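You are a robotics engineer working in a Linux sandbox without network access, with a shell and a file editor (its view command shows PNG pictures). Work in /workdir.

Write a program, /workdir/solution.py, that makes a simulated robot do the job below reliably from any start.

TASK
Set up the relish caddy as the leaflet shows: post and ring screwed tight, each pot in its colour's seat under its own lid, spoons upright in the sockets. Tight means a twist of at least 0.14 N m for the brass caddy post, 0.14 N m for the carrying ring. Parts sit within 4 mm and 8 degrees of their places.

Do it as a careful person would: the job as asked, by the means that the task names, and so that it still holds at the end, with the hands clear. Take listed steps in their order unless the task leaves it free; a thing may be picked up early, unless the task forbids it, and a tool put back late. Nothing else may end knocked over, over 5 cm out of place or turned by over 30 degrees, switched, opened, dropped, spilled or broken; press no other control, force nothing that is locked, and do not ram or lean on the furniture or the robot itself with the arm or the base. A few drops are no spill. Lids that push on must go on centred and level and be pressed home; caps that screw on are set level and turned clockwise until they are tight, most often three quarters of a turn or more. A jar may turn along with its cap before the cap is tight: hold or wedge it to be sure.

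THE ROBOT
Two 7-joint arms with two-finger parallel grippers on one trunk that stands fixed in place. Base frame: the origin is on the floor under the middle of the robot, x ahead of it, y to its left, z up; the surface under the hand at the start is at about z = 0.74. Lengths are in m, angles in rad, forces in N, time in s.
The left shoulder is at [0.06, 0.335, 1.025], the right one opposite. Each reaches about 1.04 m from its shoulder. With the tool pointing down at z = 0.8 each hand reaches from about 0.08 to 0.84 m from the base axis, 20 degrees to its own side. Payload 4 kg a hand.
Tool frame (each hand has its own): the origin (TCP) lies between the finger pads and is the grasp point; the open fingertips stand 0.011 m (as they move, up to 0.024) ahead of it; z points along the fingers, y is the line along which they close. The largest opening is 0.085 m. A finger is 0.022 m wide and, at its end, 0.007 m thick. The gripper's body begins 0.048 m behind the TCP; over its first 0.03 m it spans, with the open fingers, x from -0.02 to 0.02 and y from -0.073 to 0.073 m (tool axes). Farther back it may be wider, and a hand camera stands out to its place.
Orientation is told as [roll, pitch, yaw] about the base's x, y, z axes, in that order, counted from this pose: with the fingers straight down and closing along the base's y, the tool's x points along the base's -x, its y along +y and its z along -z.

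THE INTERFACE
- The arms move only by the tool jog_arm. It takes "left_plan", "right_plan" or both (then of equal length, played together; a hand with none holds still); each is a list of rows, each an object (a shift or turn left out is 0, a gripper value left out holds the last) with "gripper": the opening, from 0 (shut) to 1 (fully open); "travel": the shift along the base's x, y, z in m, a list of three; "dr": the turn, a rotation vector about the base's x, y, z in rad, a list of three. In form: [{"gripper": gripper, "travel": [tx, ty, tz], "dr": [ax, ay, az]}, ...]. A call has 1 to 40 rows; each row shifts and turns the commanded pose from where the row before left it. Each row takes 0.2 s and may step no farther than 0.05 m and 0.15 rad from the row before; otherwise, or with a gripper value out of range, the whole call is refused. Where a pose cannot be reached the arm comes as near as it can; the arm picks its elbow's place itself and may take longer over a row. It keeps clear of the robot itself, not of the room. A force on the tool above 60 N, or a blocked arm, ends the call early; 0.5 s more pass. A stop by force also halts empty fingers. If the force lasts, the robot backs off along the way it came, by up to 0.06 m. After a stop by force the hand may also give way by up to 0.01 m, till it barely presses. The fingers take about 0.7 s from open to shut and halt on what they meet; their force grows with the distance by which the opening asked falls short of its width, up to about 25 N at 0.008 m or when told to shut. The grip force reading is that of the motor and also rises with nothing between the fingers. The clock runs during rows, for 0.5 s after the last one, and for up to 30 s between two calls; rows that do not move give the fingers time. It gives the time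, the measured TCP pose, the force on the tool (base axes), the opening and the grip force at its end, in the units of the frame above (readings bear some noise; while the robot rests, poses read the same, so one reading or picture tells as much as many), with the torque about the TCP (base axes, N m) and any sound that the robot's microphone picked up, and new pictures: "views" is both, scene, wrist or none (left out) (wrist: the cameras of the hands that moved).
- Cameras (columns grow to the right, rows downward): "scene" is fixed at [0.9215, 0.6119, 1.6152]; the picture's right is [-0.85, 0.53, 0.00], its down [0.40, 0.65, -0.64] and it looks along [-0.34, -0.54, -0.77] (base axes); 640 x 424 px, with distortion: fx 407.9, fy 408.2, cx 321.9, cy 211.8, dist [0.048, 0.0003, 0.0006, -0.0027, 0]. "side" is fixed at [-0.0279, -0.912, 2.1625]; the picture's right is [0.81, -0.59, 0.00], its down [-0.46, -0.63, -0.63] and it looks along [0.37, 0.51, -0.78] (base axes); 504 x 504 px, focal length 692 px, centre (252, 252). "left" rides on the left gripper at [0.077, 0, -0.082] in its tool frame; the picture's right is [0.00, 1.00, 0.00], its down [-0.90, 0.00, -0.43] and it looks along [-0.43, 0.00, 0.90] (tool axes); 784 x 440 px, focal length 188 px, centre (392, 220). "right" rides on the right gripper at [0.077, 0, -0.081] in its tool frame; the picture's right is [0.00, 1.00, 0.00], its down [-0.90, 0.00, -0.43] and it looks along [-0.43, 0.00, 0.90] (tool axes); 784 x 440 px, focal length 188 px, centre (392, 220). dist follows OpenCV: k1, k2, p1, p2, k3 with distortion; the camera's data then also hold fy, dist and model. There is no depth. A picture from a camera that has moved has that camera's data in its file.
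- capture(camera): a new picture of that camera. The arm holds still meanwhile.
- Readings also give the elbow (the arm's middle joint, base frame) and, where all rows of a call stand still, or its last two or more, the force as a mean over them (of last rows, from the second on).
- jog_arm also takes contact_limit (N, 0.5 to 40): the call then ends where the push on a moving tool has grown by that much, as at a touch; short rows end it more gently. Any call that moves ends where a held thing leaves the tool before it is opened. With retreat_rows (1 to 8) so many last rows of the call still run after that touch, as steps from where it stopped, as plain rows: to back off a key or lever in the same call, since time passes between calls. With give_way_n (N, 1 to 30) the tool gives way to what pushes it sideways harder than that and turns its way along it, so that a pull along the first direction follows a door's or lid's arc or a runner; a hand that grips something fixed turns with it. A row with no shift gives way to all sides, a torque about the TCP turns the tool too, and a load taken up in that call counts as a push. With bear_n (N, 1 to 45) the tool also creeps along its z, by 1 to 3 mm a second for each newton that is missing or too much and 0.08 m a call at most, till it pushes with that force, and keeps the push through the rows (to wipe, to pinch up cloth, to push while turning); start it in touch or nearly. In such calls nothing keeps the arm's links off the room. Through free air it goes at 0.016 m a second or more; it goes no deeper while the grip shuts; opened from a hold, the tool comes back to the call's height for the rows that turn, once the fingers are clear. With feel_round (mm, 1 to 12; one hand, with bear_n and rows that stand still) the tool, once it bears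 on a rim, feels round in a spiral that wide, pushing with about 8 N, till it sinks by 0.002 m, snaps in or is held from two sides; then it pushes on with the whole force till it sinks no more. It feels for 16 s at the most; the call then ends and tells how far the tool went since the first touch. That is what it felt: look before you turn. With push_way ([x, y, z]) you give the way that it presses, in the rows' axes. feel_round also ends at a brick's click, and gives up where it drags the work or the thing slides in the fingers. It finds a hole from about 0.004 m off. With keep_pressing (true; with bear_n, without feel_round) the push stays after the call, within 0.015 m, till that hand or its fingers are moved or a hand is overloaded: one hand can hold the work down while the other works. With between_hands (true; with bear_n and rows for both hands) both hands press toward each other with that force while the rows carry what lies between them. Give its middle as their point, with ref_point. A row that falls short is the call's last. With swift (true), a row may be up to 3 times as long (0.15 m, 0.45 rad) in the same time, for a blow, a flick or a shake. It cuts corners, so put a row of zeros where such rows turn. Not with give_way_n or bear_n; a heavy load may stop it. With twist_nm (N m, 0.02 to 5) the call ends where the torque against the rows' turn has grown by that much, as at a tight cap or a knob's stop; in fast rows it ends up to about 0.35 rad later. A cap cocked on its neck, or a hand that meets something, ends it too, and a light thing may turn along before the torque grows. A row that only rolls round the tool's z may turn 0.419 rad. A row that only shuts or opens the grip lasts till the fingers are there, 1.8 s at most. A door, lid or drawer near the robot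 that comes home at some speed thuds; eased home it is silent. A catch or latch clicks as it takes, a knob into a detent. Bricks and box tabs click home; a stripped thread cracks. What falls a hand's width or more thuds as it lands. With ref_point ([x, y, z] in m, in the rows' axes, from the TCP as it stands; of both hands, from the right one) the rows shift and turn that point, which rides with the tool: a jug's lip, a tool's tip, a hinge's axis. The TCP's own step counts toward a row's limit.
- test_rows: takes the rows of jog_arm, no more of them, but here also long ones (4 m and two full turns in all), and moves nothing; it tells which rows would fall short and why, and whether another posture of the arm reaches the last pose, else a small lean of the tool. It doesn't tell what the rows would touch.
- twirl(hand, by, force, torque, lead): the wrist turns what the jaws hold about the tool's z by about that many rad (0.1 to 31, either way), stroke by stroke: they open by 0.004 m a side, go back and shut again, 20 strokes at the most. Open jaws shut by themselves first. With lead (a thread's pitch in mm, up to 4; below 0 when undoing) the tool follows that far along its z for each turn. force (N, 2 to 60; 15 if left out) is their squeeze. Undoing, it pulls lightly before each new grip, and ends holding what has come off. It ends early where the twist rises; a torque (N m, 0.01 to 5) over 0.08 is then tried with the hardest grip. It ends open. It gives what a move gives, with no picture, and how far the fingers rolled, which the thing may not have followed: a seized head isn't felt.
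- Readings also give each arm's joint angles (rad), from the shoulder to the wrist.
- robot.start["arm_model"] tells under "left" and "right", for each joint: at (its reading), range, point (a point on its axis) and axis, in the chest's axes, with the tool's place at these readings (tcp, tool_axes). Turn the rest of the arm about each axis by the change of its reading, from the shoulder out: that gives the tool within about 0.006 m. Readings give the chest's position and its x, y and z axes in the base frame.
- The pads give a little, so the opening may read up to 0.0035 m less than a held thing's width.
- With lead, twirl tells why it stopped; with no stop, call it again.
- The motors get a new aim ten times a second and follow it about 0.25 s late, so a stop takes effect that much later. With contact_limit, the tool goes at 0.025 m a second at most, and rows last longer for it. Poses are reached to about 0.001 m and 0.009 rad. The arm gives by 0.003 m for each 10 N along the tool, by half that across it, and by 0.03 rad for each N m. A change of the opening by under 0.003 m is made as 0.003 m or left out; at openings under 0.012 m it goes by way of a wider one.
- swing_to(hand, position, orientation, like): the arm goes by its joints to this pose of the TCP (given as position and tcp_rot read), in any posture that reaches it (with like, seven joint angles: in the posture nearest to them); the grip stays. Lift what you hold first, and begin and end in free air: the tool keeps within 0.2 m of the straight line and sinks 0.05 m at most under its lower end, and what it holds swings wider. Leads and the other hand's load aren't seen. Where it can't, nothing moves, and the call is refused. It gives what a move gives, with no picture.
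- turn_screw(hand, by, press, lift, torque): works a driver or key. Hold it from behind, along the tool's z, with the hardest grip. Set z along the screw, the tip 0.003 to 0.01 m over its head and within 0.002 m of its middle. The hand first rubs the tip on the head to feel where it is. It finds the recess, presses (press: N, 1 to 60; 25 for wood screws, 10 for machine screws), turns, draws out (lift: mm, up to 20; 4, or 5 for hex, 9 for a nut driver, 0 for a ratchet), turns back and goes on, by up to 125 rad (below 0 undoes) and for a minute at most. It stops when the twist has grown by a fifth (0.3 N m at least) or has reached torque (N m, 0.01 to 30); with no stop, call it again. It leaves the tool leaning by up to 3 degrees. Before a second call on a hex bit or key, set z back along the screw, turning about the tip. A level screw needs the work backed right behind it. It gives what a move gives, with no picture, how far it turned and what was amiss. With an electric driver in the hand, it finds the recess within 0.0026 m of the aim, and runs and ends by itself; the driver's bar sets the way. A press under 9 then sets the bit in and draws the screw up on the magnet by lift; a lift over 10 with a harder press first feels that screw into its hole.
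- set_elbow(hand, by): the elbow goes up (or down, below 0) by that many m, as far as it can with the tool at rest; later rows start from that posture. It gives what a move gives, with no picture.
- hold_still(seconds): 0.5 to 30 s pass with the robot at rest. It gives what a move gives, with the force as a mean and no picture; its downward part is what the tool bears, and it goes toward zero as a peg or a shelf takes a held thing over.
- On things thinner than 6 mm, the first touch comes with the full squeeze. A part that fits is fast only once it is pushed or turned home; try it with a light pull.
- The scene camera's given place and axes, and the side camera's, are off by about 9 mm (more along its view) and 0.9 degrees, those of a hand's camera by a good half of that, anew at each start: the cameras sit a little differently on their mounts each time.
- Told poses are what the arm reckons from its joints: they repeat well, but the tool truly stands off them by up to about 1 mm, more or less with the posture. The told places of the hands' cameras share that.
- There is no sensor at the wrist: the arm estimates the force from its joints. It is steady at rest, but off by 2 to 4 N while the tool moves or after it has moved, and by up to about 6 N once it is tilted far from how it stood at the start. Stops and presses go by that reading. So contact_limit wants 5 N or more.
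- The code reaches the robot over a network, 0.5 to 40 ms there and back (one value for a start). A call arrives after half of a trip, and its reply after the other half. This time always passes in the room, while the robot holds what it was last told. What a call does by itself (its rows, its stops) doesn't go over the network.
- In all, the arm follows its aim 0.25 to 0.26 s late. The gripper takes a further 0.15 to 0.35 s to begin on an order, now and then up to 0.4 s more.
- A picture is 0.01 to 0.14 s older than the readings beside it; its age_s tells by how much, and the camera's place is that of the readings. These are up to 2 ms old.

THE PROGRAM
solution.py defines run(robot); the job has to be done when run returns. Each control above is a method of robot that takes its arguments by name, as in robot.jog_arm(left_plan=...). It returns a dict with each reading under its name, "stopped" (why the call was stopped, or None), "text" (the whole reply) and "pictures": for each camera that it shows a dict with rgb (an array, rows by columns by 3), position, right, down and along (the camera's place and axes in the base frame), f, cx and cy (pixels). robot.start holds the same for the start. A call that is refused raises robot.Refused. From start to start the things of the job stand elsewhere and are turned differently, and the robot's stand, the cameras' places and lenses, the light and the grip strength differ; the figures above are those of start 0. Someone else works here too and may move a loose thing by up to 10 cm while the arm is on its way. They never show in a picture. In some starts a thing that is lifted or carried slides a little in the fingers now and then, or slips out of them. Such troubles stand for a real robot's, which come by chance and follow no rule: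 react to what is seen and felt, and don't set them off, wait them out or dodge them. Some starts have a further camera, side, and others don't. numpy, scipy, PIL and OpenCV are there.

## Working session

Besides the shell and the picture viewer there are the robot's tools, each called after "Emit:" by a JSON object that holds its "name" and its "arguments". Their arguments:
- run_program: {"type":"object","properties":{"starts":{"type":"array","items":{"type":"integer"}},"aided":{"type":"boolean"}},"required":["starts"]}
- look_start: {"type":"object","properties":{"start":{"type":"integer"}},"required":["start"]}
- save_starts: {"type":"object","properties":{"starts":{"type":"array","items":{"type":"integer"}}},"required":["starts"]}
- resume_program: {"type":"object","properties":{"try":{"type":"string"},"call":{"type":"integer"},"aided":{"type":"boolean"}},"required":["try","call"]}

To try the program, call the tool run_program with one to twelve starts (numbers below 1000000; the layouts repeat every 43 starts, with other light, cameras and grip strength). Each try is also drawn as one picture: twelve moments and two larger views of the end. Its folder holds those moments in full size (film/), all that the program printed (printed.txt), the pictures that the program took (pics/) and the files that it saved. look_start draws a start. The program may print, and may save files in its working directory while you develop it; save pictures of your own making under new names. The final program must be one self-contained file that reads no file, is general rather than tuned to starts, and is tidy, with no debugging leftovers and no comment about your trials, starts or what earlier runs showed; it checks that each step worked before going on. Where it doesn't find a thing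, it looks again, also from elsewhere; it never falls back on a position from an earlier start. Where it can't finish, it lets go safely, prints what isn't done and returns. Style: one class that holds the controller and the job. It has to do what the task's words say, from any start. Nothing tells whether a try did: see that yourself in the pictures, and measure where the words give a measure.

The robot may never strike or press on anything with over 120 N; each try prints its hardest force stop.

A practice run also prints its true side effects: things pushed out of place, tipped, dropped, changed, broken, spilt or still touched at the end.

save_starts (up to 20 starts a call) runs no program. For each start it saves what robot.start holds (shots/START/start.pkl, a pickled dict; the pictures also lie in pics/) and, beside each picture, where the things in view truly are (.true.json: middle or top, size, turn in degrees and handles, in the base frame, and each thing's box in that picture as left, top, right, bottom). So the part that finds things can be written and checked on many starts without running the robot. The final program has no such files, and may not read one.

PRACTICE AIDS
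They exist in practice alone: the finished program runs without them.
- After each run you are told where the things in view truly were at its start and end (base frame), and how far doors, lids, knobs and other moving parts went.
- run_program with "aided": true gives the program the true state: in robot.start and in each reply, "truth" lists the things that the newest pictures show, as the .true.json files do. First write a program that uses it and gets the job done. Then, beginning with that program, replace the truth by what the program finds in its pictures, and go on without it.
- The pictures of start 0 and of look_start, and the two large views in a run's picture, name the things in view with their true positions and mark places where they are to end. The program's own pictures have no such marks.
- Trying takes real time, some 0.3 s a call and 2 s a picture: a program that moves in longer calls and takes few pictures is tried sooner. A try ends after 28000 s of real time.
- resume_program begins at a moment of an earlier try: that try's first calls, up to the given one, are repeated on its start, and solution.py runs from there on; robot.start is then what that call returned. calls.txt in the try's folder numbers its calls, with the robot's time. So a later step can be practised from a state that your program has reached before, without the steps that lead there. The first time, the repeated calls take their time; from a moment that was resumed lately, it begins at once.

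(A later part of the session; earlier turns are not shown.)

```bash
cd /workdir && sed -n 1,430p tmp/job.py
```

```text
SHOULDER = {'left': np.array([0.06, 0.335, 1.025]), 'right': np.array([0.06, -0.335, 1.025])}
SIDE = {'left': 1, 'right': -1}
OTHER = {'left': 'right', 'right': 'left'}
ELBOW_UP = {'left': [0.0, 0.6, -0.6, 1.3, 0.3, 1.4, 2.5], 'right': [-0.6, 0.6, -1.4, 1.4, 0.6, 1.6, 2.4]}
LEAST_YAW = {'left': -45, 'right': -285}
REST = {'left': np.array([0.52, 0.52, 0.98]), 'right': np.array([0.52, -0.27, 0.98])}
STATIONS = {'left': [(0.66, 0.22), (0.66, 0.48), (0.60, 0.02), (0.54, 0.34), (0.54, 0.60), (0.50, 0.14)],
            'right': [(0.66, -0.34), (0.64, -0.10), (0.56, 0.08), (0.54, -0.22), (0.60, -0.50), (0.50, -0.02)]}
SPARE_SPOTS = [np.array([0.41, y, TABLE]) for y in (-0.1, 0.05, 0.2)]
SEARCH_SPOTS = [np.array([x, y, TRAY]) for x in (0.44, 0.63, 0.82) for y in (-0.45, -0.25, -0.05, 0.15, 0.35, 0.55)]
WRIST, ARM_FOLDED, ARM_STRETCHED = 0.3095, 0.28, 0.728
NUDGES = [(0, 0), (0, 0), (1.3, 0), (-1.3, 0), (0, 1.3), (0, -1.3), (0, 0), (2.2, 1.2), (-2.2, -1.2)]
PITCH, THREAD_TURNS, TWIST = 0.001, 4, 0.22
BURIED = 22.3


def kind(hand, tilt, period, least, pitches, girths=(), **lengths):
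    """How a sort of part is handled; lengths in mm, angles in degrees.

    tilt: lean of the tool; period: turn after which the part looks the same (0: any); least: the support at which
    it counts as seen; pitches: leans at which it may rest after a fall; girths: height, width and own axis (None:
    any across) of the holds on it when it lies, the handiest first; top: its height; seat: height of its base over
    the table when set in; lead: the way it goes down into its place; grasp: height and width at which it is held
    when it stands; depth: how far the fingertips pass that spot; play: extra opening.
    """
    sort = Record(hand=hand, tilt=tilt, period=period, least=least, pitches=pitches,
                  girths=[(1e-3 * spot, 1e-3 * width, axis) for spot, width, axis in girths],
                  **{name: np.multiply(value, 1e-3) for name, value in lengths.items()})
    sort.spot, sort.width = sort.grasp
    return sort


FOOT = kind('left', 0, 0, 0.45, (0,), top=67, seat=0, lead=0, grasp=(44, 13), depth=12, play=24)
TURNTABLE = kind('left', 0, 360, 0.36, (0, 10, 20, 30), top=35, seat=20, lead=47, grasp=(24, 28), depth=12, play=16)
POST = kind('left', 0, 0, 0.45, (0, 87, 75, 100), [(64.5, 26, None), (36, 10.4, None), (7, 20, None)],
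            top=94, seat=60, lead=7, grasp=(64.5, 26), depth=14, play=16)
RING = kind('left', 0, 180, 0.45, (0, 96, 82, 110), [(34, 44, 0), (28, 55.7, 2)],
            top=56, seat=145, lead=5, grasp=(34, 5.5), depth=9, play=26)
POT = kind('right', 30, 0, 0.48, (0, 90, 15, 75, 105, 30, 60, 45, 180, 165, 120), [(32, 50, None), (27.5, 55, 2)],
           top=55, seat=28, lead=10, grasp=(38, 50), depth=13, play=13)
LID = kind('right', 30, 0, 0.48, (0, 15, 135, 30, 150, 120, 45, 180, 165, 60, 75, 90, 105), [(8, 49.5, None)],
           top=30, seat=76.5, lead=7, grasp=(25, 18), depth=5, play=16)
SPOON = kind('right', 40, 360, 0.36, (90, 101, 79, 111, 68), [(spot, 6, None) for spot in (46, 57, 35, 23, 11)],
             top=98, seat=28, lead=22, grasp=(46, 6), depth=8, play=28)
TRAYWARE = kind('right', 0, 360, 0.38, (0,), top=22, seat=0, lead=0, grasp=(0, 0), depth=0, play=0)


def attitude(yaw, tilt=0.0):
    """The tool's axes when it heads toward yaw and its fingers lean forward by tilt."""
    return spin(yaw) @ turn([0, -np.radians(tilt), 0]) @ np.diag([-1.0, 1.0, -1.0])


def rotation_vector(R):
    return Rotation.from_matrix(R).as_rotvec()


def bearing(vector):
    return np.degrees(np.arctan2(vector[1], vector[0]))


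def wrap(degrees, period=360):
    return (degrees + period / 2) % period - period / 2


def angle_between(a, b):
    return np.degrees(np.arctan2(np.linalg.norm(np.cross(a, b)), np.dot(a, b)))


def aligning(a, b):
    """The least rotation that takes the direction a to the direction b."""
    normal = np.cross(a, b)
    return turn(normal / max(np.linalg.norm(normal), 1e-9) * np.radians(angle_between(a, b)))


def at_height(p, z):
    return np.array([p[0], p[1], z])


def middle(part, sort=None):
    return part.p + (sort or part.kind).top / 2 * part.R[:, 2]


def yaw_of(hand, R):
    """The tool's heading, counted through the range that this hand's wrist can turn."""
    return (bearing(R[:, 1]) - 90 - LEAST_YAW[hand]) % 360 + LEAST_YAW[hand]


def longest_arm(arm, R):
    """How far the wrist gets from the shoulder: the elbow has to bend if the tool points back at the robot."""
    return ARM_STRETCHED - 0.0045 * max(angle_between(arm, R[:, 2]) - 118, 0)


def within_reach(hand, p, R):
    arm = p - WRIST * R[:, 2] - SHOULDER[hand]
    roll = SIDE[hand] * (yaw_of(hand, R) - bearing(arm))
    return ARM_FOLDED < np.linalg.norm(arm) < longest_arm(arm, R) and -25 < roll < 325


def is_far(hand, point, height):
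    """Whether the hand has to lean to get over a point at this height above the tray."""
    return not within_reach(hand, at_height(point, TRAY + height + 0.05), attitude(bearing(point - SHOULDER[hand])))


def drawn_in(hand, p, R):
    """The pose, drawn toward the shoulder by as much as it lies beyond the arm's reach."""
    arm = p - WRIST * R[:, 2] - SHOULDER[hand]
    share = np.sqrt(longest_arm(arm, R) ** 2 - arm[2] ** 2) / np.linalg.norm(arm[:2])
    return p - max(1 - share, 0) * at_height(arm, 0), R


def line(hand, start, end, step):
    """Poses from start to end, turning the way round that the wrist allows."""
    (p, R), (q, Q) = start, end
    first, last = yaw_of(hand, R), yaw_of(hand, Q)
    lean = rotation_vector(spin(-last) @ Q @ (spin(-first) @ R).T)
    angle = np.radians(abs(last - first)) + np.linalg.norm(lean)
    count = int(max(1, np.ceil(np.linalg.norm(q - p) / step), np.ceil(angle / 0.14)))
    return [(p + t * (q - p), spin(first + t * (last - first)) @ turn(t * lean) @ spin(-first) @ R)
            for t in np.arange(1, count + 1) / count]


def grasp_point(part, R, spot, width):
    """Where the TCP stands when a tool with these axes holds the part at the spot."""
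    return part.p + spot * part.R[:, 2] - R[:, 2] * (reach_of_tips(width) - part.kind.depth)


def grasp_pose(part, yaw, tilt):
    R = attitude(yaw, tilt)
    return grasp_point(part, R, *part.kind.grasp), R


def resting_poses(part, pitch, level):
    """The part's poses at one lean, with its middle over the origin and its lowest point at the level."""
    sort, poses = part.kind, []
    headings = int(np.ceil(np.sin(np.radians(pitch)) * max(sort.top, 0.04) * np.pi / 0.006 + 1e-6))
    for heading in np.arange(headings) * 360 / headings:
        spins = range(0, sort.period, 10 if sort is TURNTABLE else 30) if sort.period and pitch < 45 else [heading]
        for own in spins:
            R = spin(heading) @ turn([np.radians(pitch), 0, 0]) @ spin(own - heading)
            poses.append((at_height(-sort.top / 2 * R[:, 2], level - (part.shape.skin @ R[2]).min()), R))
    return poses


def tiling(centre, half, step):
    """Shifts within one tile, and the middles of the tiles that cover a rectangle."""
    tile = 23 * step
    xs, ys = (c + tile * (np.arange(n) - (n - 1) / 2) for c, n in zip(centre, np.ceil(2 * np.array(half) / tile)))
    return lattice(11 * step, step), [np.array([x, y, 0]) for x in xs for y in ys]


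class RelishCaddy:
    """Assembles the caddy: the left hand builds the stand, the right hand loads it."""

    def __init__(self, robot):
        self.robot = robot
        self.now = robot.start
        self.aim = {hand: self.pose(hand) for hand in SHOULDER}
        self.mounts = {hand: Record(p=MOUNT_PLACE, R=MOUNT_AXES, margin=17) for hand in SHOULDER}
        self.load = {hand: None for hand in SHOULDER}
        self.tray_spots = {}
        self.failed_holds = []
        self.empty_places = []
        self.parts = []
        self.foot = self.add('foot', FOOT, foot_model())
        self.turntable = self.add('turntable', TURNTABLE, turntable_model())
        self.post = self.add('post', POST, post_model())
        self.ring = self.add('ring', RING, ring_model())
        self.pots = [self.add(f'{colour} pot', POT, pot_model(colour)) for colour in COLOURS]
        self.lids = [self.add(f'{colour} lid', LID, lid_model(colour)) for colour in COLOURS]
        self.spoons = [self.add(f'spoon {k + 1}', SPOON, spoon_model(BURIED)) for k in range(4)]
        self.rack = self.add('spoon rack', TRAYWARE, rack_model())
        self.left_tray = self.add('left tray', TRAYWARE, tray_model(138.5, 0, 307))
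        self.rack.done = self.left_tray.done = True
        for k, (pot, lid) in enumerate(zip(self.pots, self.lids)):
            pot.berth = lid.berth = SEAT_RADIUS * way(45 + 90 * k)

    def add(self, name, sort, shape):
        part = Record(name=name, kind=sort, shape=shape, p=None, R=np.eye(3), berth=np.zeros(3),
                      fallen=False, mounted=False, tight=False, done=False, attempts=0)
        self.parts.append(part)
        return part

    def known(self, but=None):
        return [part for part in self.parts if part.p is not None and part is not but]

    # Moving

    def pose(self, hand):
        R = Rotation.from_euler('xyz', self.now[f'{hand}_tcp_rot']).as_matrix() @ attitude(0)
        return np.array(self.now[f'{hand}_position']), R

    def opening(self, hand):
        return self.now[f'{hand}_opening']

    def holding(self, hand):
        return self.load[hand] is not None

    def note(self, hand, reply, follow_tool):
        """Takes in a reply. The record of the commanded pose is drawn toward the measured one."""
        self.now = reply
        (p, R), (q, Q) = self.aim[hand], self.pose(hand)
        share = 1.0 if follow_tool else 0.5
        self.aim[hand] = p + share * (q - p), turn(share * rotation_vector(Q @ R.T)) @ R
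        load = self.load[hand]
        if load:
            load.part.p, load.part.R = q + Q @ load.p, Q @ load.R
            if self.opening(hand) < 0.002:
                self.load[hand] = None

    def follow(self, hand, poses, opening=None, **limits):
        """Runs through the poses, one row each. Tells whether the tool got to the end."""
        for first in range(0, len(poses), 40):
            rows, (p, R) = [], self.aim[hand]
            for q, Q in poses[first:first + 40]:
                shift, twist = np.round(q - p, 4), np.round(rotation_vector(Q @ R.T), 4)
                rows.append({'travel': shift.tolist(), 'dr': twist.tolist()})
                p, R = p + shift, turn(twist) @ R
            if opening is not None:
                rows[0]['gripper'] = float(np.clip(opening / 0.085, 0, 1))
            reply = self.robot.jog_arm(**{f'{hand}_plan': rows}, **limits)
            self.aim[hand] = p, R
            short = bool(reply['stopped']) or np.linalg.norm(reply[f'{hand}_position'] - p) > 0.008
            self.note(hand, reply, short)
            if self.load[hand] and 'left the tool' in reply['text']:
                self.grip(hand, 0)
            if short:
                return False
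        return True

    def move(self, hand, p, R=None, step=0.03, **options):
        end = np.array(p), self.aim[hand][1] if R is None else R
        return self.follow(hand, line(hand, self.aim[hand], end, step), **options)

    def shift(self, hand, by, **options):
        return self.move(hand, self.aim[hand][0] + by, **options)

    def grip(self, hand, opening):
        self.follow(hand, [self.aim[hand]], opening)

    def gap(self, points, spare=None):
        """The least distance of the points from the known parts, up to 0.05."""
        gaps = [0.05]
        for part in self.known(spare):
            near = points[np.linalg.norm(points - part.p, axis=1) < np.linalg.norm(part.shape.skin, axis=1).max() + 0.05]
            if len(near):
                gaps.append(distance(near, part))
        return min(gaps)

    def swept(self, hand, poses, opening, slide=0.0):
        """Points on the hand and on its load at the poses; the load may have slid down by so much."""
        local, load = hand_points(opening), self.load[hand]
        points = [p + local @ R.T for p, R in poses]
        if load:
            body = load.p + load.part.shape.skin @ load.R.T
            points += [p + body @ R.T - sag * UP for p, R in poses for sag in {0, slide / 2, slide}]
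        return np.vstack(points)

    def clearance(self, hand, poses, opening, slide=0.0):
        load = self.load[hand]
        return self.gap(self.swept(hand, poses, opening, slide), load and load.part)

    def route(self, hand, p, R, opening):
        """Poses that go up, across and down, as low as clears the parts, also if the load slides in the fingers."""
        (start, S), load = self.aim[hand], self.load[hand]
        wide, low = max(self.opening(hand), opening or 0), max(start[2], p[2])
        slide = min(0.03, load.part.kind.top - load.part.kind.spot + load.part.kind.depth) if load else 0
        for z in np.arange(low, max(low, 1.1) + 0.004, 0.008):
            over, above = (at_height(start, z), S), (at_height(p, z), R)
            across = [drawn_in(hand, *pose) for pose in line(hand, over, above, 0.012)]
            high = self.swept(hand, across, wide)[:, 2].min() > TRAY + 0.064
            if high and self.clearance(hand, across, wide, slide) > 0.009:
                break
        step, poses = 0.025 if load else 0.04, []
        across = [drawn_in(hand, *pose) for pose in [over] + line(hand, over, above, step)]
        for leg in [(start, S), across[0]], across, [across[-1], (p, R)]:
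            if not all(np.allclose(a, b, atol=1e-4) for a, b in zip(leg[0], leg[-1])):
                poses += [pose for a, b in zip(leg, leg[1:]) for pose in line(hand, a, b, step + 0.001)] + leg[-1:]
        return poses or [(p, R)]

    def travel(self, hand, p, R, opening=None):
        """Goes to a pose. An arm that jams or winds its wrist the wrong way starts afresh from its usual posture."""
        arrived = self.follow(hand, self.route(hand, p, R, opening), opening)
        jammed = not arrived and not self.now['stopped']
        wound = self.now[f'{hand}_joint angles'][5] < 0 and R[2, 0] < 0.1 and not self.load[hand]
        if (jammed or wound) and self.take_up_posture(hand):
            arrived = self.follow(hand, self.route(hand, p, R, opening), opening)
        return arrived

    def rest(self, hand):
        if np.linalg.norm(self.aim[hand][0] - REST[hand]) > 0.01:
            self.travel(hand, REST[hand], attitude(130 * SIDE[hand], -45))

    def take_up_posture(self, hand):
        """Raises the hand clear of the parts and swings the arm into its usual posture."""
        p, R = self.aim[hand]
        self.move(hand, *drawn_in(hand, at_height(p, max(p[2], 1.03)), R))
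        if self.pose(hand)[0][2] < 0.99:
            return False
        place = (SHOULDER[hand] + [0.36, 0, 0.025]).tolist()
        try:
            reply = self.robot.swing_to(hand=hand, position=place, orientation=[0, 0, 0], like=ELBOW_UP[hand])
        except self.robot.Refused:
            return False
        self.note(hand, reply, True)
        return True

    # Looking

    def look(self, hand):
        picture = self.robot.capture(camera=hand)['pictures'][hand]
        view = make_view(picture, self.pose(hand)[0], self.mounts[hand])
        blank_out_fingers(view, view.p, view.R, self.opening(hand), view.mount.margin)
        blank_out_fingers(view, *self.pose(OTHER[hand]), self.opening(OTHER[hand]), 3)
        return view

    def look_from(self, hand, p, R):
        """Takes a picture from the nearest pose that the empty hand can reach with room to spare."""
        for z in max(p[2], TRAY + 0.09) + np.arange(50) * 0.004:
            pose = drawn_in(hand, at_height(p, z), R)
            if self.clearance(hand, [pose], 0) > 0.018:
                break
        self.travel(hand, *pose, 0)
        return self.look(hand)

    def look_across(self, hand, point):
        """A view of a point from the hand's own side, with the camera above the fingers."""
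        for azimuth in SIDE[hand] * np.array([130, 115, 145, 100, 85]):
            R = attitude(azimuth, -45)
            p = point + 0.165 * way(azimuth) + 0.095 * UP - R @ MOUNT_PLACE
            if within_reach(hand, p, R):
                break
        return self.look_from(hand, p, R)

    def look_over(self, hand, point, height, beyond=False):
        """Two views down on a point, with the camera on the robot's side of the fingers or beyond them."""
        yaw = bearing(point - SHOULDER[hand]) + 15 * SIDE[hand]
        tilt = 20 * is_far(hand, point, height)
        R, ahead = (attitude(yaw + 180, -10), -0.05) if beyond else (attitude(yaw, tilt), 0.05 - 0.005 * tilt)
        return [self.look_from(hand, at_height(point, TRAY + height) + spin(yaw) @ [ahead, side, 0], R)
                for side in (-0.055, 0.055)]

    def best_match(self, part, views, poses, shifts, slack, count, **options):
        """Fits the likeliest candidates to the views and gives the one that is best confirmed."""
        best = Record(score=Record(merit=0.0))
        cover, taken = (self.known(part), []) if part.mounted else ([], [other.p for other in self.known(part)])
        for guess in candidates(part.shape, views, poses, shifts, count, cover, taken):
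            fit([guess], views, slack, self.surroundings(part, guess), **options)
            guess.score = support(views, guess, self.surroundings(part, guess))
            if guess.score.merit > best.score.merit and (part.mounted or self.has_room(part, guess)):
                best = guess
        return best

    def surroundings(self, part, match):
        """Copies of the other parts as they stand if this one is at the match: the turntable takes the caddy along."""
        others = [Record(**vars(other)) for other in self.known(part)]
        if part is self.turntable and part.mounted:
            change = match.R @ part.R.T
            for other in others:
                if other.mounted:
                    other.p = match.p + change @ (other.p - part.p)
                    other.R = other.R if other.kind in (FOOT, POST, RING) else change @ other.R
        return others

    def has_room(self, part, match):
        """Whether a match reaches into no other part, and lies not where the fingers have twice met nothing."""
        body, centre = part.shape.skin[part.shape.skin[:, 2] > part.kind.lead], middle(match, part.kind)
        apart = all(np.linalg.norm(match.p - other.p) > 0.01 for other in self.known(part))
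        twin = any(np.linalg.norm(centre - middle(other)) < 0.01 for other in self.known(part) if other.kind is part.kind)
        misses = sum(np.linalg.norm(centre - place) < 0.025 for place in self.empty_places)
        spine = match.p + np.outer([0.1, 0.5, 0.9], part.kind.top * match.R[:, 2])
        perched = part.kind is SPOON and any(max(distance(point[None], tray) for point in spine) < 0.006
                                             for tray in self.known() if tray.kind is TRAYWARE)
        return apart and not twin and not perched and misses < 2 and self.gap(match.p + body @ match.R.T, part) > -0.003

    def adopt(self, part, match, strictness=1.0):
        """Takes over a match's pose if it is good enough."""
        if match.score.merit < strictness * part.kind.least:
            return False
        for other, moved in zip(self.known(part), self.surroundings(part, match)):
            other.p, other.R = moved.p, moved.R
        part.p, part.R = match.p, match.R
        return True

    def track(self, views, part, half=0.008):
        """Measures a part that stands about where it is thought to be."""
        turns = (-12, -8, -4, 0, 4, 8, 12) if part.kind.period else (0,)
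        slack = [0.01, 0.01, 0, 0, 0, 0.2 * bool(part.kind.period)]
        poses = [(part.p, spin(angle) @ part.R) for angle in turns]
        return self.adopt(part, self.best_match(part, views, poses, lattice(half, 0.001), slack, 2))

    def still_there(self, part, view):
        """Tells whether a view shows the standing part where it is thought to be."""
        lean = 0.03 * (part.kind is SPOON)
        slack = [0.003, 0.003, 0, lean, lean, 0.2 * bool(part.kind.period)]
        match = self.best_match(part, [view], [(part.p, part.R)], lattice(0.003, 0.001), slack, 1)
        self.report(part, match)
        return match.score.merit > 0.75 * part.kind.least and np.linalg.norm(match.p - part.p) < 0.006

    def report(self, part, match):
        pass

    def seek(self, views, part, centre, half, strictness=1.0):
        """Searches a rectangle for a part that stands upright."""
        shifts, tiles = tiling(centre, half, 0.003 if part.kind is TURNTABLE else 0.002)
        z = TABLE + part.kind.seat if part.mounted or part.kind is FOOT else TRAY
        turns = range(0, part.kind.period or 1, 4 if part.kind is TRAYWARE else 10 if part.kind is TURNTABLE else 30)
        poses = [(tile + z * UP, spin(angle)) for tile in tiles for angle in turns]
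        slack = [0.01, 0.01, 0.005, 0, 0, 0.2 * bool(part.kind.period)]
        match = self.best_match(part, views, poses, shifts, slack, 8)
        if match.score.merit < part.kind.least:
            return False
        if views[0].mount.margin < 10:
            slack[2] = 0
            matches = [self.best_match(part, views, [(at_height(match.p, height), match.R)], lattice(0.01, 0.001), slack, 1)
                       for height in ([z] if part.mounted else [TABLE, TRAY])]
            match = max(matches, key=lambda found: found.score.merit)
        else:
            match.p = at_height(match.p, z)
        return self.adopt(part, match, strictness)

    def seek_fallen(self, views, part, centre, half):
        """Searches a square for a part that rests in any attitude: in its place, on the table or on other parts."""
        sort, best = part.kind, Record(score=Record(merit=0.0))
        shifts, tiles = tiling(centre, (half, half), 0.003 if sort is TURNTABLE else 0.002)
        slack = [0.01, 0.01, 0.008, 0.2, 0.2, 0.2]
        rests = [(pitch, level) for count in (slice(3), slice(3, None))
                 for level in (0.742, 0.755, 0.768) for pitch in sort.pitches[count]]
        if sort is SPOON:
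            part.shape, slack = stray_spoon_model(), [0.01, 0.01, 0.005, 0.1, 0.1, 0.2]
        else:
```

```bash
cd /workdir && sed -n 431,800p tmp/job.py
```

```text
            rests.insert(0, (0, TABLE + sort.seat))
        for pitch, level in rests:
            borne = [tile for tile in tiles if level < TRAY or self.gap(at_height(tile, level)[None]) < 0.045]
            poses = [(tile + p, R) for p, R in resting_poses(part, pitch, level) for tile in borne]
            match = self.best_match(part, views, poses, shifts, slack, 5, widths=(5, 4, 3, 2, 1.5, 1.5))
            if match.score.merit > best.score.merit and match.score.share > 0.5 and lowest(match) > TABLE - 0.008:
                best = match
            if best.score.merit > (0.48 if sort is SPOON else 0.68):
                break
        return self.adopt(part, best, 0.8 if sort is SPOON else 1.0)

    def survey(self, hand, parts, views):
        """Looks over this hand's side of the table, from more and more places, till the parts are found."""
        centre = 0.62, 0.30 if hand == 'left' else -0.16
        for count, place in enumerate(STATIONS[hand]):
            views.append(self.look_from(hand, [*place, 0.96], attitude(20 if hand == 'left' else -5)))
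            if count:
                parts = [part for part in parts if not self.seek(views[-2:], part, centre, (0.21, 0.40))]
                if not parts:
                    return
        raise RuntimeError('could not find: ' + ', '.join(part.name for part in parts))

    def calibrate(self, hand, parts, views):
        """Finds how the camera truly sits on the hand, from views of the same parts at different headings."""
        mount, seeds = self.mounts[hand], []
        for view in views:
            seeds.append([])
            for part in parts:
                slack = [0.01, 0.01, 0.008, 0.02, 0.02, 0.1 * bool(part.kind.period)]
                seed = self.best_match(part, [view], [(part.p, part.R)], lattice(0.026, 0.002), slack, 1,
                                       widths=(5, 4, 3, 2, 1.5))
                seeds[-1].append(seed if seed.score.merit > 0.45 and seed.score.share > 0.6 else None)
        if sum(any(row) for row in seeds) < len(views) - 1:
            return False
        fit(parts, views, [0.02, 0.02, 0, 0, 0, 0.1], parts, (2, 2, 2, 1.5, 1.5, 1.5),
            mount_slack=[0.006] * 3 + [0.01] * 3, seeds=seeds)
        mount.margin = 7
        return np.median([support(views, part, parts).edges for part in parts]) > 0.45

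    def get_to_know(self, hand, parts, hub, poses):
        """Finds this hand's parts and calibrates its camera on them."""
        for _ in range(3):
            self.mounts[hand] = Record(p=MOUNT_PLACE, R=MOUNT_AXES, margin=17)
            views = []
            self.survey(hand, parts, views)
            centre = np.mean([part.p for part in hub], 0)
            views += [self.look_from(hand, centre + offset, attitude(yaw, tilt)) for offset, yaw, tilt in poses]
            if self.calibrate(hand, parts, views):
                centre = np.mean([part.p for part in hub], 0)
                self.tray_spots[hand] = [centre] + [centre + share * (part.p - centre) for share in (0.5, 0.9) for part in hub]
                return views
        raise RuntimeError(f'the {hand} camera could not be calibrated')

    def find_spoons(self, views):
        """Finds the rack of spoons, which stands behind the pots."""
        rack, centre = self.rack, np.median([pot.p for pot in self.pots], 0)
        for side in (0.0, -0.08, 0.08):
            if self.seek(views, rack, centre[:2] + [0.08, 0], (0.045, 0.09)):
                for spoon, x in zip(self.spoons, RACK_HOLES):
                    spoon.p, spoon.R = rack.p + 1e-3 * x * rack.R[:, 0], rack.R
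                rack.shape = tray_model(153.5, 42, -236, rack_pieces())
                rack.R = rack.R if (centre - rack.p) @ rack.R[:, 1] < 0 else spin(180) @ rack.R
                return
            views = [self.look_from('right', centre + [0.07, side + y, 0.15], attitude(0, 30)) for y in (-0.06, 0.06)]
        raise RuntimeError('could not find the spoons')

    def locate_left_tray(self):
        """The post and the ring stand on two pins of the left tray, which tell where its rim runs."""
        span = self.post.p - self.ring.p
        if abs(np.linalg.norm(span) - 0.15) < 0.005:
            self.left_tray.R = spin(bearing(span))
            self.left_tray.p = self.ring.p + span / 2 - 0.038 * self.left_tray.R[:, 1]

    def find_again(self, part):
        """Finds a part that was moved or has fallen: round where it last was, then farther and farther off."""
        last = middle(part)
        if part.kind is SPOON and self.stands_in_hole(part):
            return
        places = [(part.kind.hand, last, half) for half in ((0.13,) if part.kind is SPOON else (0.11, 0.20))]
        places += [('left' if spot[1] > 0.1 else 'right', spot, 0.13)
                   for spot in sorted(SEARCH_SPOTS, key=lambda spot: np.linalg.norm(spot - last))]
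        for hand, centre, half in places:
            self.rest(OTHER[hand])
            if not self.search(hand, part, centre, half):
                continue
            close = half < 0.15 and np.linalg.norm((middle(part) - centre)[:2]) < 0.05
            if close or self.search(hand, part, middle(part), 0.02):
                return
        raise RuntimeError(f'the {part.name} is lost')

    def search(self, hand, part, centre, half):
        """Looks down on a square from four sides, and tells whether the part is in it."""
        upright = part is self.foot or part is self.turntable and part.mounted
        if not upright:
            part.p, part.mounted = None, False
        height = 0.22 if half > 0.15 else 0.165 if part.kind is POST else 0.125
        views = self.look_over(hand, centre, height, True) + self.look_over(hand, centre, height)
        if upright:
            return self.seek(views, part, centre[:2], (half, half))
        found = self.seek_fallen(views, part, centre[:2], half)
        if found:
            self.classify(part)
        return found

    def stands_in_hole(self, spoon):
        """Tells whether a spoon stands in its socket or in the rack, under the place where it last was."""
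        last, socket = middle(spoon), self.place_of(spoon)
        holes = [self.rack.p + 1e-3 * x * self.rack.R[:, 0] for x in RACK_HOLES] + [socket] * int(spoon.berth.any())
        hole = min(holes, key=lambda place: np.linalg.norm((place - last)[:2]))
        if spoon.fallen or np.linalg.norm((hole - last)[:2]) > 0.03:
            return False
        spoon.p, spoon.R, spoon.shape = hole, spin(bearing(spoon.R[:, 0])), spoon_model(BURIED)
        if hole is socket:
            spoon.mounted = True
            spoon.mounted = self.sits_right(spoon, self.look_round(middle(spoon)))
            return spoon.mounted
        p, R = grasp_pose(spoon, 0, SPOON.tilt)
        view = self.look_from('right', p + 0.085 * UP, R)
        poses = [(hole, spin(angle)) for angle in range(0, 180, 15)]
        match = self.best_match(spoon, [view], poses, lattice(0.003, 0.001), [0.003, 0.003, 0, 0.03, 0.03, 0.2], 3)
        return self.adopt(spoon, match, 1.2)

    def classify(self, part):
        """Notes whether a part that was found sits in its place, stands level on the table or tray, or has fallen."""
        if part.kind is SPOON:
            part.berth = np.zeros(3)
        level = TRAY if part.p[2] > (TABLE + TRAY) / 2 else TABLE
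        part.mounted = self.carrier(part).mounted and self.in_place(part)
        part.fallen = not part.mounted and (abs(part.p[2] - level) > 0.003 or angle_between(part.R[:, 2], UP) > 5)
        if not part.fallen:
            part.p = self.place_of(part) if part.mounted else at_height(middle(part), level)
            part.R = aligning(part.R[:, 2], UP) @ part.R

    def check_neighbours(self, view, part):
        """Notices loose parts nearby that have been moved."""
        for other in self.known(part):
            loose = not other.mounted and not other.fallen and other.kind not in (SPOON, TRAYWARE)
            if loose and np.linalg.norm(other.p - part.p) < 0.2:
                score = support([view], other, self.known())
                if score.share > 0.7 and score.tint < 0.6:
                    self.seek([view], other, other.p[:2], (0.12, 0.12), 1.2)

    def measure_load(self, hand, views):
        """Measures how the held part sits between the fingers. Gives how far it has slid since the last measure."""
        load, (p, R) = self.load[hand], self.pose(hand)
        part, before = load.part, middle(load.part)
        pivot = p + reach_of_tips(self.opening(hand)) * R[:, 2]
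        swings = [turn(np.radians(angle) * R[:, 1]) for angle in (0, -5, 5, -10, 10, -16, 16, -23, 23)]
        poses = [(pivot + swing @ (part.p - pivot), swing @ part.R) for swing in swings]
        slack = [0.003, 0.001, 0.003, 0.004, 0.04, 0.05 * bool(part.kind.period)]
        slides = lattice(0.018, 0.001, R[:, 0], R[:, 2]) - 0.014 * UP
        kept = self.best_match(part, views, poses[:1], np.zeros((1, 3)), slack, 1, about=(p, R))
        slid = self.best_match(part, views, poses, slides, slack, 4, about=(p, R))
        moved = slid.score.merit > max(kept.score.merit + 0.04, part.kind.least)
        self.adopt(part, slid if moved else kept, 0.7)
        load.p, load.R = (part.p - p) @ R, R.T @ part.R
        return np.linalg.norm(middle(part) - before)

    # Taking and putting down

    def choose_grasp(self, part):
        """The heading and lean at which the hand can take a standing part with room to spare."""
        sort, hand = part.kind, part.kind.hand
        own = bearing(part.R[:, 0])
        if sort is RING:
            yaws = [(own - 30) % 180 + 30]
        elif sort is TURNTABLE:
            yaws = [(own - 15) % 90 + 15]
        elif hand == 'left':
            yaws = [30, 60, 90, 120, 150, 180]
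        else:
            yaws = [0, 10, -10, 20, -20, 30, -30, 45, -45, 60, -60, -75, -90]
        options = []
        for tilt in (0, 15, 30) if sort is FOOT else (sort.tilt,):
            for yaw in yaws:
                p, R = grasp_pose(part, yaw, tilt)
                if within_reach(hand, p + 0.02 * UP, R):
                    points = self.swept(hand, [(p + z * UP, R) for z in (0, 0.012, 0.025)], sort.width + sort.play)
                    options.append((min(self.gap(points, part), 0.004), -len(options), yaw, tilt))
        return max(options)[2:] if options and max(options)[0] > 0 else None

    def close_on(self, hand, part, width):
        """Shuts the fingers, and tells whether they hold the part by the expected width."""
        self.grip(hand, 0)
        if not max(width - 0.0035, 0.87 * width) < self.opening(hand) < min(width + 0.0035, 1.3 * width):
            return False
        if part.kind is SPOON:
            part.shape = spoon_model()
        p, R = self.pose(hand)
        spot = part.p + part.kind.spot * part.R[:, 2]
        self.load[hand] = Record(part=part, p=(part.p - p) @ R - [0, (spot - p) @ R[:, 1], 0], R=R.T @ part.R)
        part.mounted = False
        return True

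    def pick(self, part):
        """Takes hold of a standing part, looking again above it and with the fingers round it."""
        sort, hand = part.kind, part.kind.hand
        hover = UP * (sort.top - sort.spot + sort.depth + 0.022)
        for _ in range(4):
            grasp = self.choose_grasp(part)
            if grasp is None:
                return False
            planned, R = grasp_pose(part, *grasp)
            if not self.travel(hand, planned + hover, R, sort.width + sort.play):
                return False
            view = self.look(hand)
            if not self.track([view], part):
                if sort is SPOON or not self.seek([view], part, part.p[:2], (0.12, 0.12), 1.2):
                    return False
                continue
            self.check_neighbours(view, part)
            fresh = self.choose_grasp(part)
            if fresh is None or abs(fresh[0] - grasp[0]) > 8:
                continue
            p, R = grasp_pose(part, *fresh)
            if np.linalg.norm(p - planned) > 0.01:
                continue
            self.move(hand, p + hover - 0.01 * UP, R)
            if self.move(hand, p, R, 0.005, contact_limit=9) and self.still_there(part, self.look(hand)):
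                if self.close_on(hand, part, sort.width):
                    return True
                self.grip(hand, sort.width + sort.play)
            self.shift(hand, hover, step=0.015)
        return False

    def lift(self, hand):
        """Raises what the hand has taken, and sets it back if it doesn't stay firm between the fingers."""
        part, start = self.load[hand].part, self.aim[hand][0]
        firm = self.shift(hand, 0.03 * UP, step=0.01) and self.holding(hand)
        if firm and part.kind not in (RING, SPOON):
            firm = self.measure_load(hand, [self.look(hand)]) < 0.009
        if not firm and self.holding(hand):
            self.move(hand, start, step=0.003, contact_limit=7)
            self.release(hand, part)

    def release(self, hand, part):
        """Opens the fingers and draws them back along their own line."""
        sort = part.kind
        self.load[hand] = None
        self.grip(hand, max(sort.width, self.opening(hand)) + sort.play)
        self.shift(hand, -self.aim[hand][1][:, 2] * (sort.top - sort.spot + sort.depth + 0.015), step=0.015)

    def holds(self, part, hand):
        """The ways in which a hand can reach a fallen part. A spoon may be pinched askew: it swings into line."""
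        sort, axis, floor = part.kind, part.R[:, 2], max(lowest(part), TABLE)
        leaning = axis[2] > 0.7
        girths = [(*sort.grasp, 1 if sort is RING else None)] if leaning else sort.girths
        yaws = bearing(part.R[:, 0] if leaning else axis) + np.arange(0, 360, 10)
        for (rank, (spot, width, own)), yaw, tilt in product(enumerate(girths), yaws, (0, -15, 15, -30, 30, -45)):
            R = attitude(yaw, tilt)
            closing = R[:, 1] - (R[:, 1] @ axis) * axis if own is None else (R[:, 1] @ part.R[:, own]) * part.R[:, own]
            skew = angle_between(R[:, 1], closing)
            if np.linalg.norm(closing) < (0.75 if sort is SPOON else 0.9) or tilt == 30 and not leaning:
                continue
            if sort is not SPOON:
                R, skew = aligning(R[:, 1], closing) @ R, 0
            p = grasp_point(part, R, spot, width)
            sunk = floor + 0.001 - (p + hand_points(width) @ R.T)[:, 2].min()
            p, centre = p + max(sunk, 0) * UP, part.p + spot * axis
            if within_reach(hand, p + 0.03 * UP, R):
                swing = aligning(closing, R[:, 1])
                yield Record(hand=hand, p=p, R=R, tilt=tilt, skew=skew, width=width, centre=centre,
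                             held=Record(p=centre + swing @ (part.p - centre), R=swing @ part.R),
                             opening=width + (0.010 + 0.0003 * skew if sort is SPOON else min(sort.play, 0.016)),
                             stands=rank == 0 and self.stands_up(part, hand, swing @ axis @ R),
                             grounded=sunk > -0.003 and centre[2] < floor + 0.012)

    def cost_of(self, hold, part):
        """Favours square holds with room to spare that can stand the part up and have not failed before."""
        p, R = hold.p, hold.R
        way_in = [(p - min(back, 0.045) * R[:, 2] + max(back - 0.045, 0) * UP, R) for back in np.arange(13) * 0.0075]
        gap = self.gap(self.swept(hold.hand, way_in, hold.opening), part if part.kind is SPOON else None)
        swung = self.gap(hold.held.p + part.shape.skin @ hold.held.R.T, part) if hold.skew > 5 else 0
        failures = sum(np.linalg.norm(p - old.p) < 0.015 and np.abs(R - old.R).max() < 0.3 for old in self.failed_holds)
        return (5e4 * max(0.0035 - gap, 0) + 300 * failures + 100 * (not hold.stands) + 50 * (swung < 0)
                + 150 * (hold.hand != part.kind.hand) + 0.3 * abs(hold.tilt) + 0.1 * hold.skew ** 2
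                + 1e3 * abs(R[2, 1]) * hold.width + 300 * np.linalg.norm(hold.centre - middle(part)))

    @staticmethod
    def righting_tilt(axis):
        """The lean of the tool that stands a part upright, from the part's axis in the tool's frame."""
        return -np.degrees(np.arctan2(axis[0], -axis[2]))

    def stands_up(self, part, hand, axis):
        """Whether the hand can lean far enough to stand the part up; a lid falls upright from far over."""
        tilt = self.righting_tilt(axis)
        if part.kind is SPOON:
            return hand == SPOON.hand and part.berth.any() and 15 < tilt < 52
        return abs(tilt) < (105 if part.kind is LID else 52)

    def gather(self, part):
        """Takes up a fallen part and puts it down handier than it was; a spoon that can be righted is kept."""
        holds = [hold for hand in SHOULDER for hold in self.holds(part, hand)]
        if not holds:
            raise RuntimeError(f'the {part.name} is out of reach')
        hold = min(holds, key=lambda option: self.cost_of(option, part))
        hand, back = hold.hand, -0.045 * hold.R[:, 2]
        self.rest(OTHER[hand])
        if not self.travel(hand, hold.p + back, hold.R, hold.opening):
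            self.failed_holds.append(hold)
            return
        if self.move(hand, hold.p + back / 4, hold.R, 0.005, contact_limit=8):
            if self.move(hand, hold.p, hold.R, 0.002, contact_limit=6) and hold.grounded:
                self.shift(hand, -0.008 * UP, step=0.002, contact_limit=6)
        error = self.pose(hand)[0] - hold.p
        arrived = np.linalg.norm(error[:2]) < 0.006 and error[2] < 0.005
        if arrived and hold.grounded:
            self.shift(hand, 0.0007 * UP)
        part.p, part.R = hold.held.p, hold.held.R
        if not (arrived and self.close_on(hand, part, hold.width)):
            self.failed_holds.append(hold)
            if self.opening(hand) < 0.002:
                self.empty_places.append(middle(part))
            self.grip(hand, hold.opening)
            self.shift(hand, back, step=0.015)
            return
        part.fallen = False
        self.shift(hand, 0.03 * UP, step=0.01)
        if self.holding(hand) and not (part.kind is SPOON and hold.stands):
            self.put_down(hand, hold.stands)

    def put_down(self, hand, upright):
        """Sets the held part on a free spot, best on its tray: upright, or lying with its top toward its arm."""
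        load, options = self.load[hand], []
        part, axis = load.part, load.R[:, 2]
        tilt = self.righting_tilt(axis)
        if upright:
            tilt = np.clip(tilt, -52, 52)
        else:
            tilt = np.clip(tilt - np.copysign(90, tilt), -25, 20) * (abs(axis[1]) < 0.5)
        spots = self.tray_spots[part.kind.hand] + SPARE_SPOTS
        for spot, yaw in product(spots, range(0, 360, 15)):
            R = attitude(yaw, tilt)
            laid = Record(p=np.zeros(3), R=R @ load.R, shape=part.shape, kind=part.kind)
            p = at_height(spot - middle(laid), TRAY - lowest(laid)) - R @ load.p
            astray = abs(wrap(bearing(-R[:, 2] if upright else R @ axis) - bearing(SHOULDER[part.kind.hand] - spot)))
            if within_reach(hand, p + 0.04 * UP, R) and (upright or astray < 100):
                room = self.gap(at_height(spot, TRAY + 0.02)[None], part) - 0.2 * np.linalg.norm(spot - spots[0])
                gap = self.clearance(hand, [(p, R), (p - 0.04 * R[:, 2], R)], self.opening(hand) + part.kind.play)
                options.append((min(gap, 0.008) + 0.1 * room - (1e-5 if upright else 1e-4) * astray, -len(options), p, R))
        if not options:
            raise RuntimeError(f'there is no place to put the {part.name} down')
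        p, R = max(options)[2:]
        if not self.travel(hand, p + 0.035 * UP, R):
            p, R = self.aim[hand][0] + (TRAY - lowest(part)) * UP, self.aim[hand][1]
        if self.holding(hand):
            self.move(hand, p - 0.008 * UP, R, 0.004, contact_limit=7)
        self.release(hand, part)

    # Setting in

    def carrier(self, part):
        """The part that this one goes on."""
        if part.kind is LID:
            return self.pots[COLOURS.index(part.name.split()[0])]
        return self.foot if part is self.turntable else self.post if part is self.ring else self.turntable

    def place_of(self, part):
        """Where the base of a part belongs, by the latest measure of what carries it."""
        base = self.carrier(part)
        offset = base.R @ part.berth if base is self.turntable else 0
        return at_height(base.p + offset, TABLE + part.kind.seat - PITCH * THREAD_TURNS * part.tight)

    def in_place(self, part, match=None):
        """Whether the part, or a match for it, stands upright in its place."""
        match = match or part
        error = middle(match, part.kind) - self.place_of(part) - part.kind.top / 2 * UP
        level = angle_between(match.R[:, 2], UP) < (8 if part.kind is SPOON else 5)
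        return level and abs(error[2]) < 0.003 and np.linalg.norm(error[:2]) < 0.007
```

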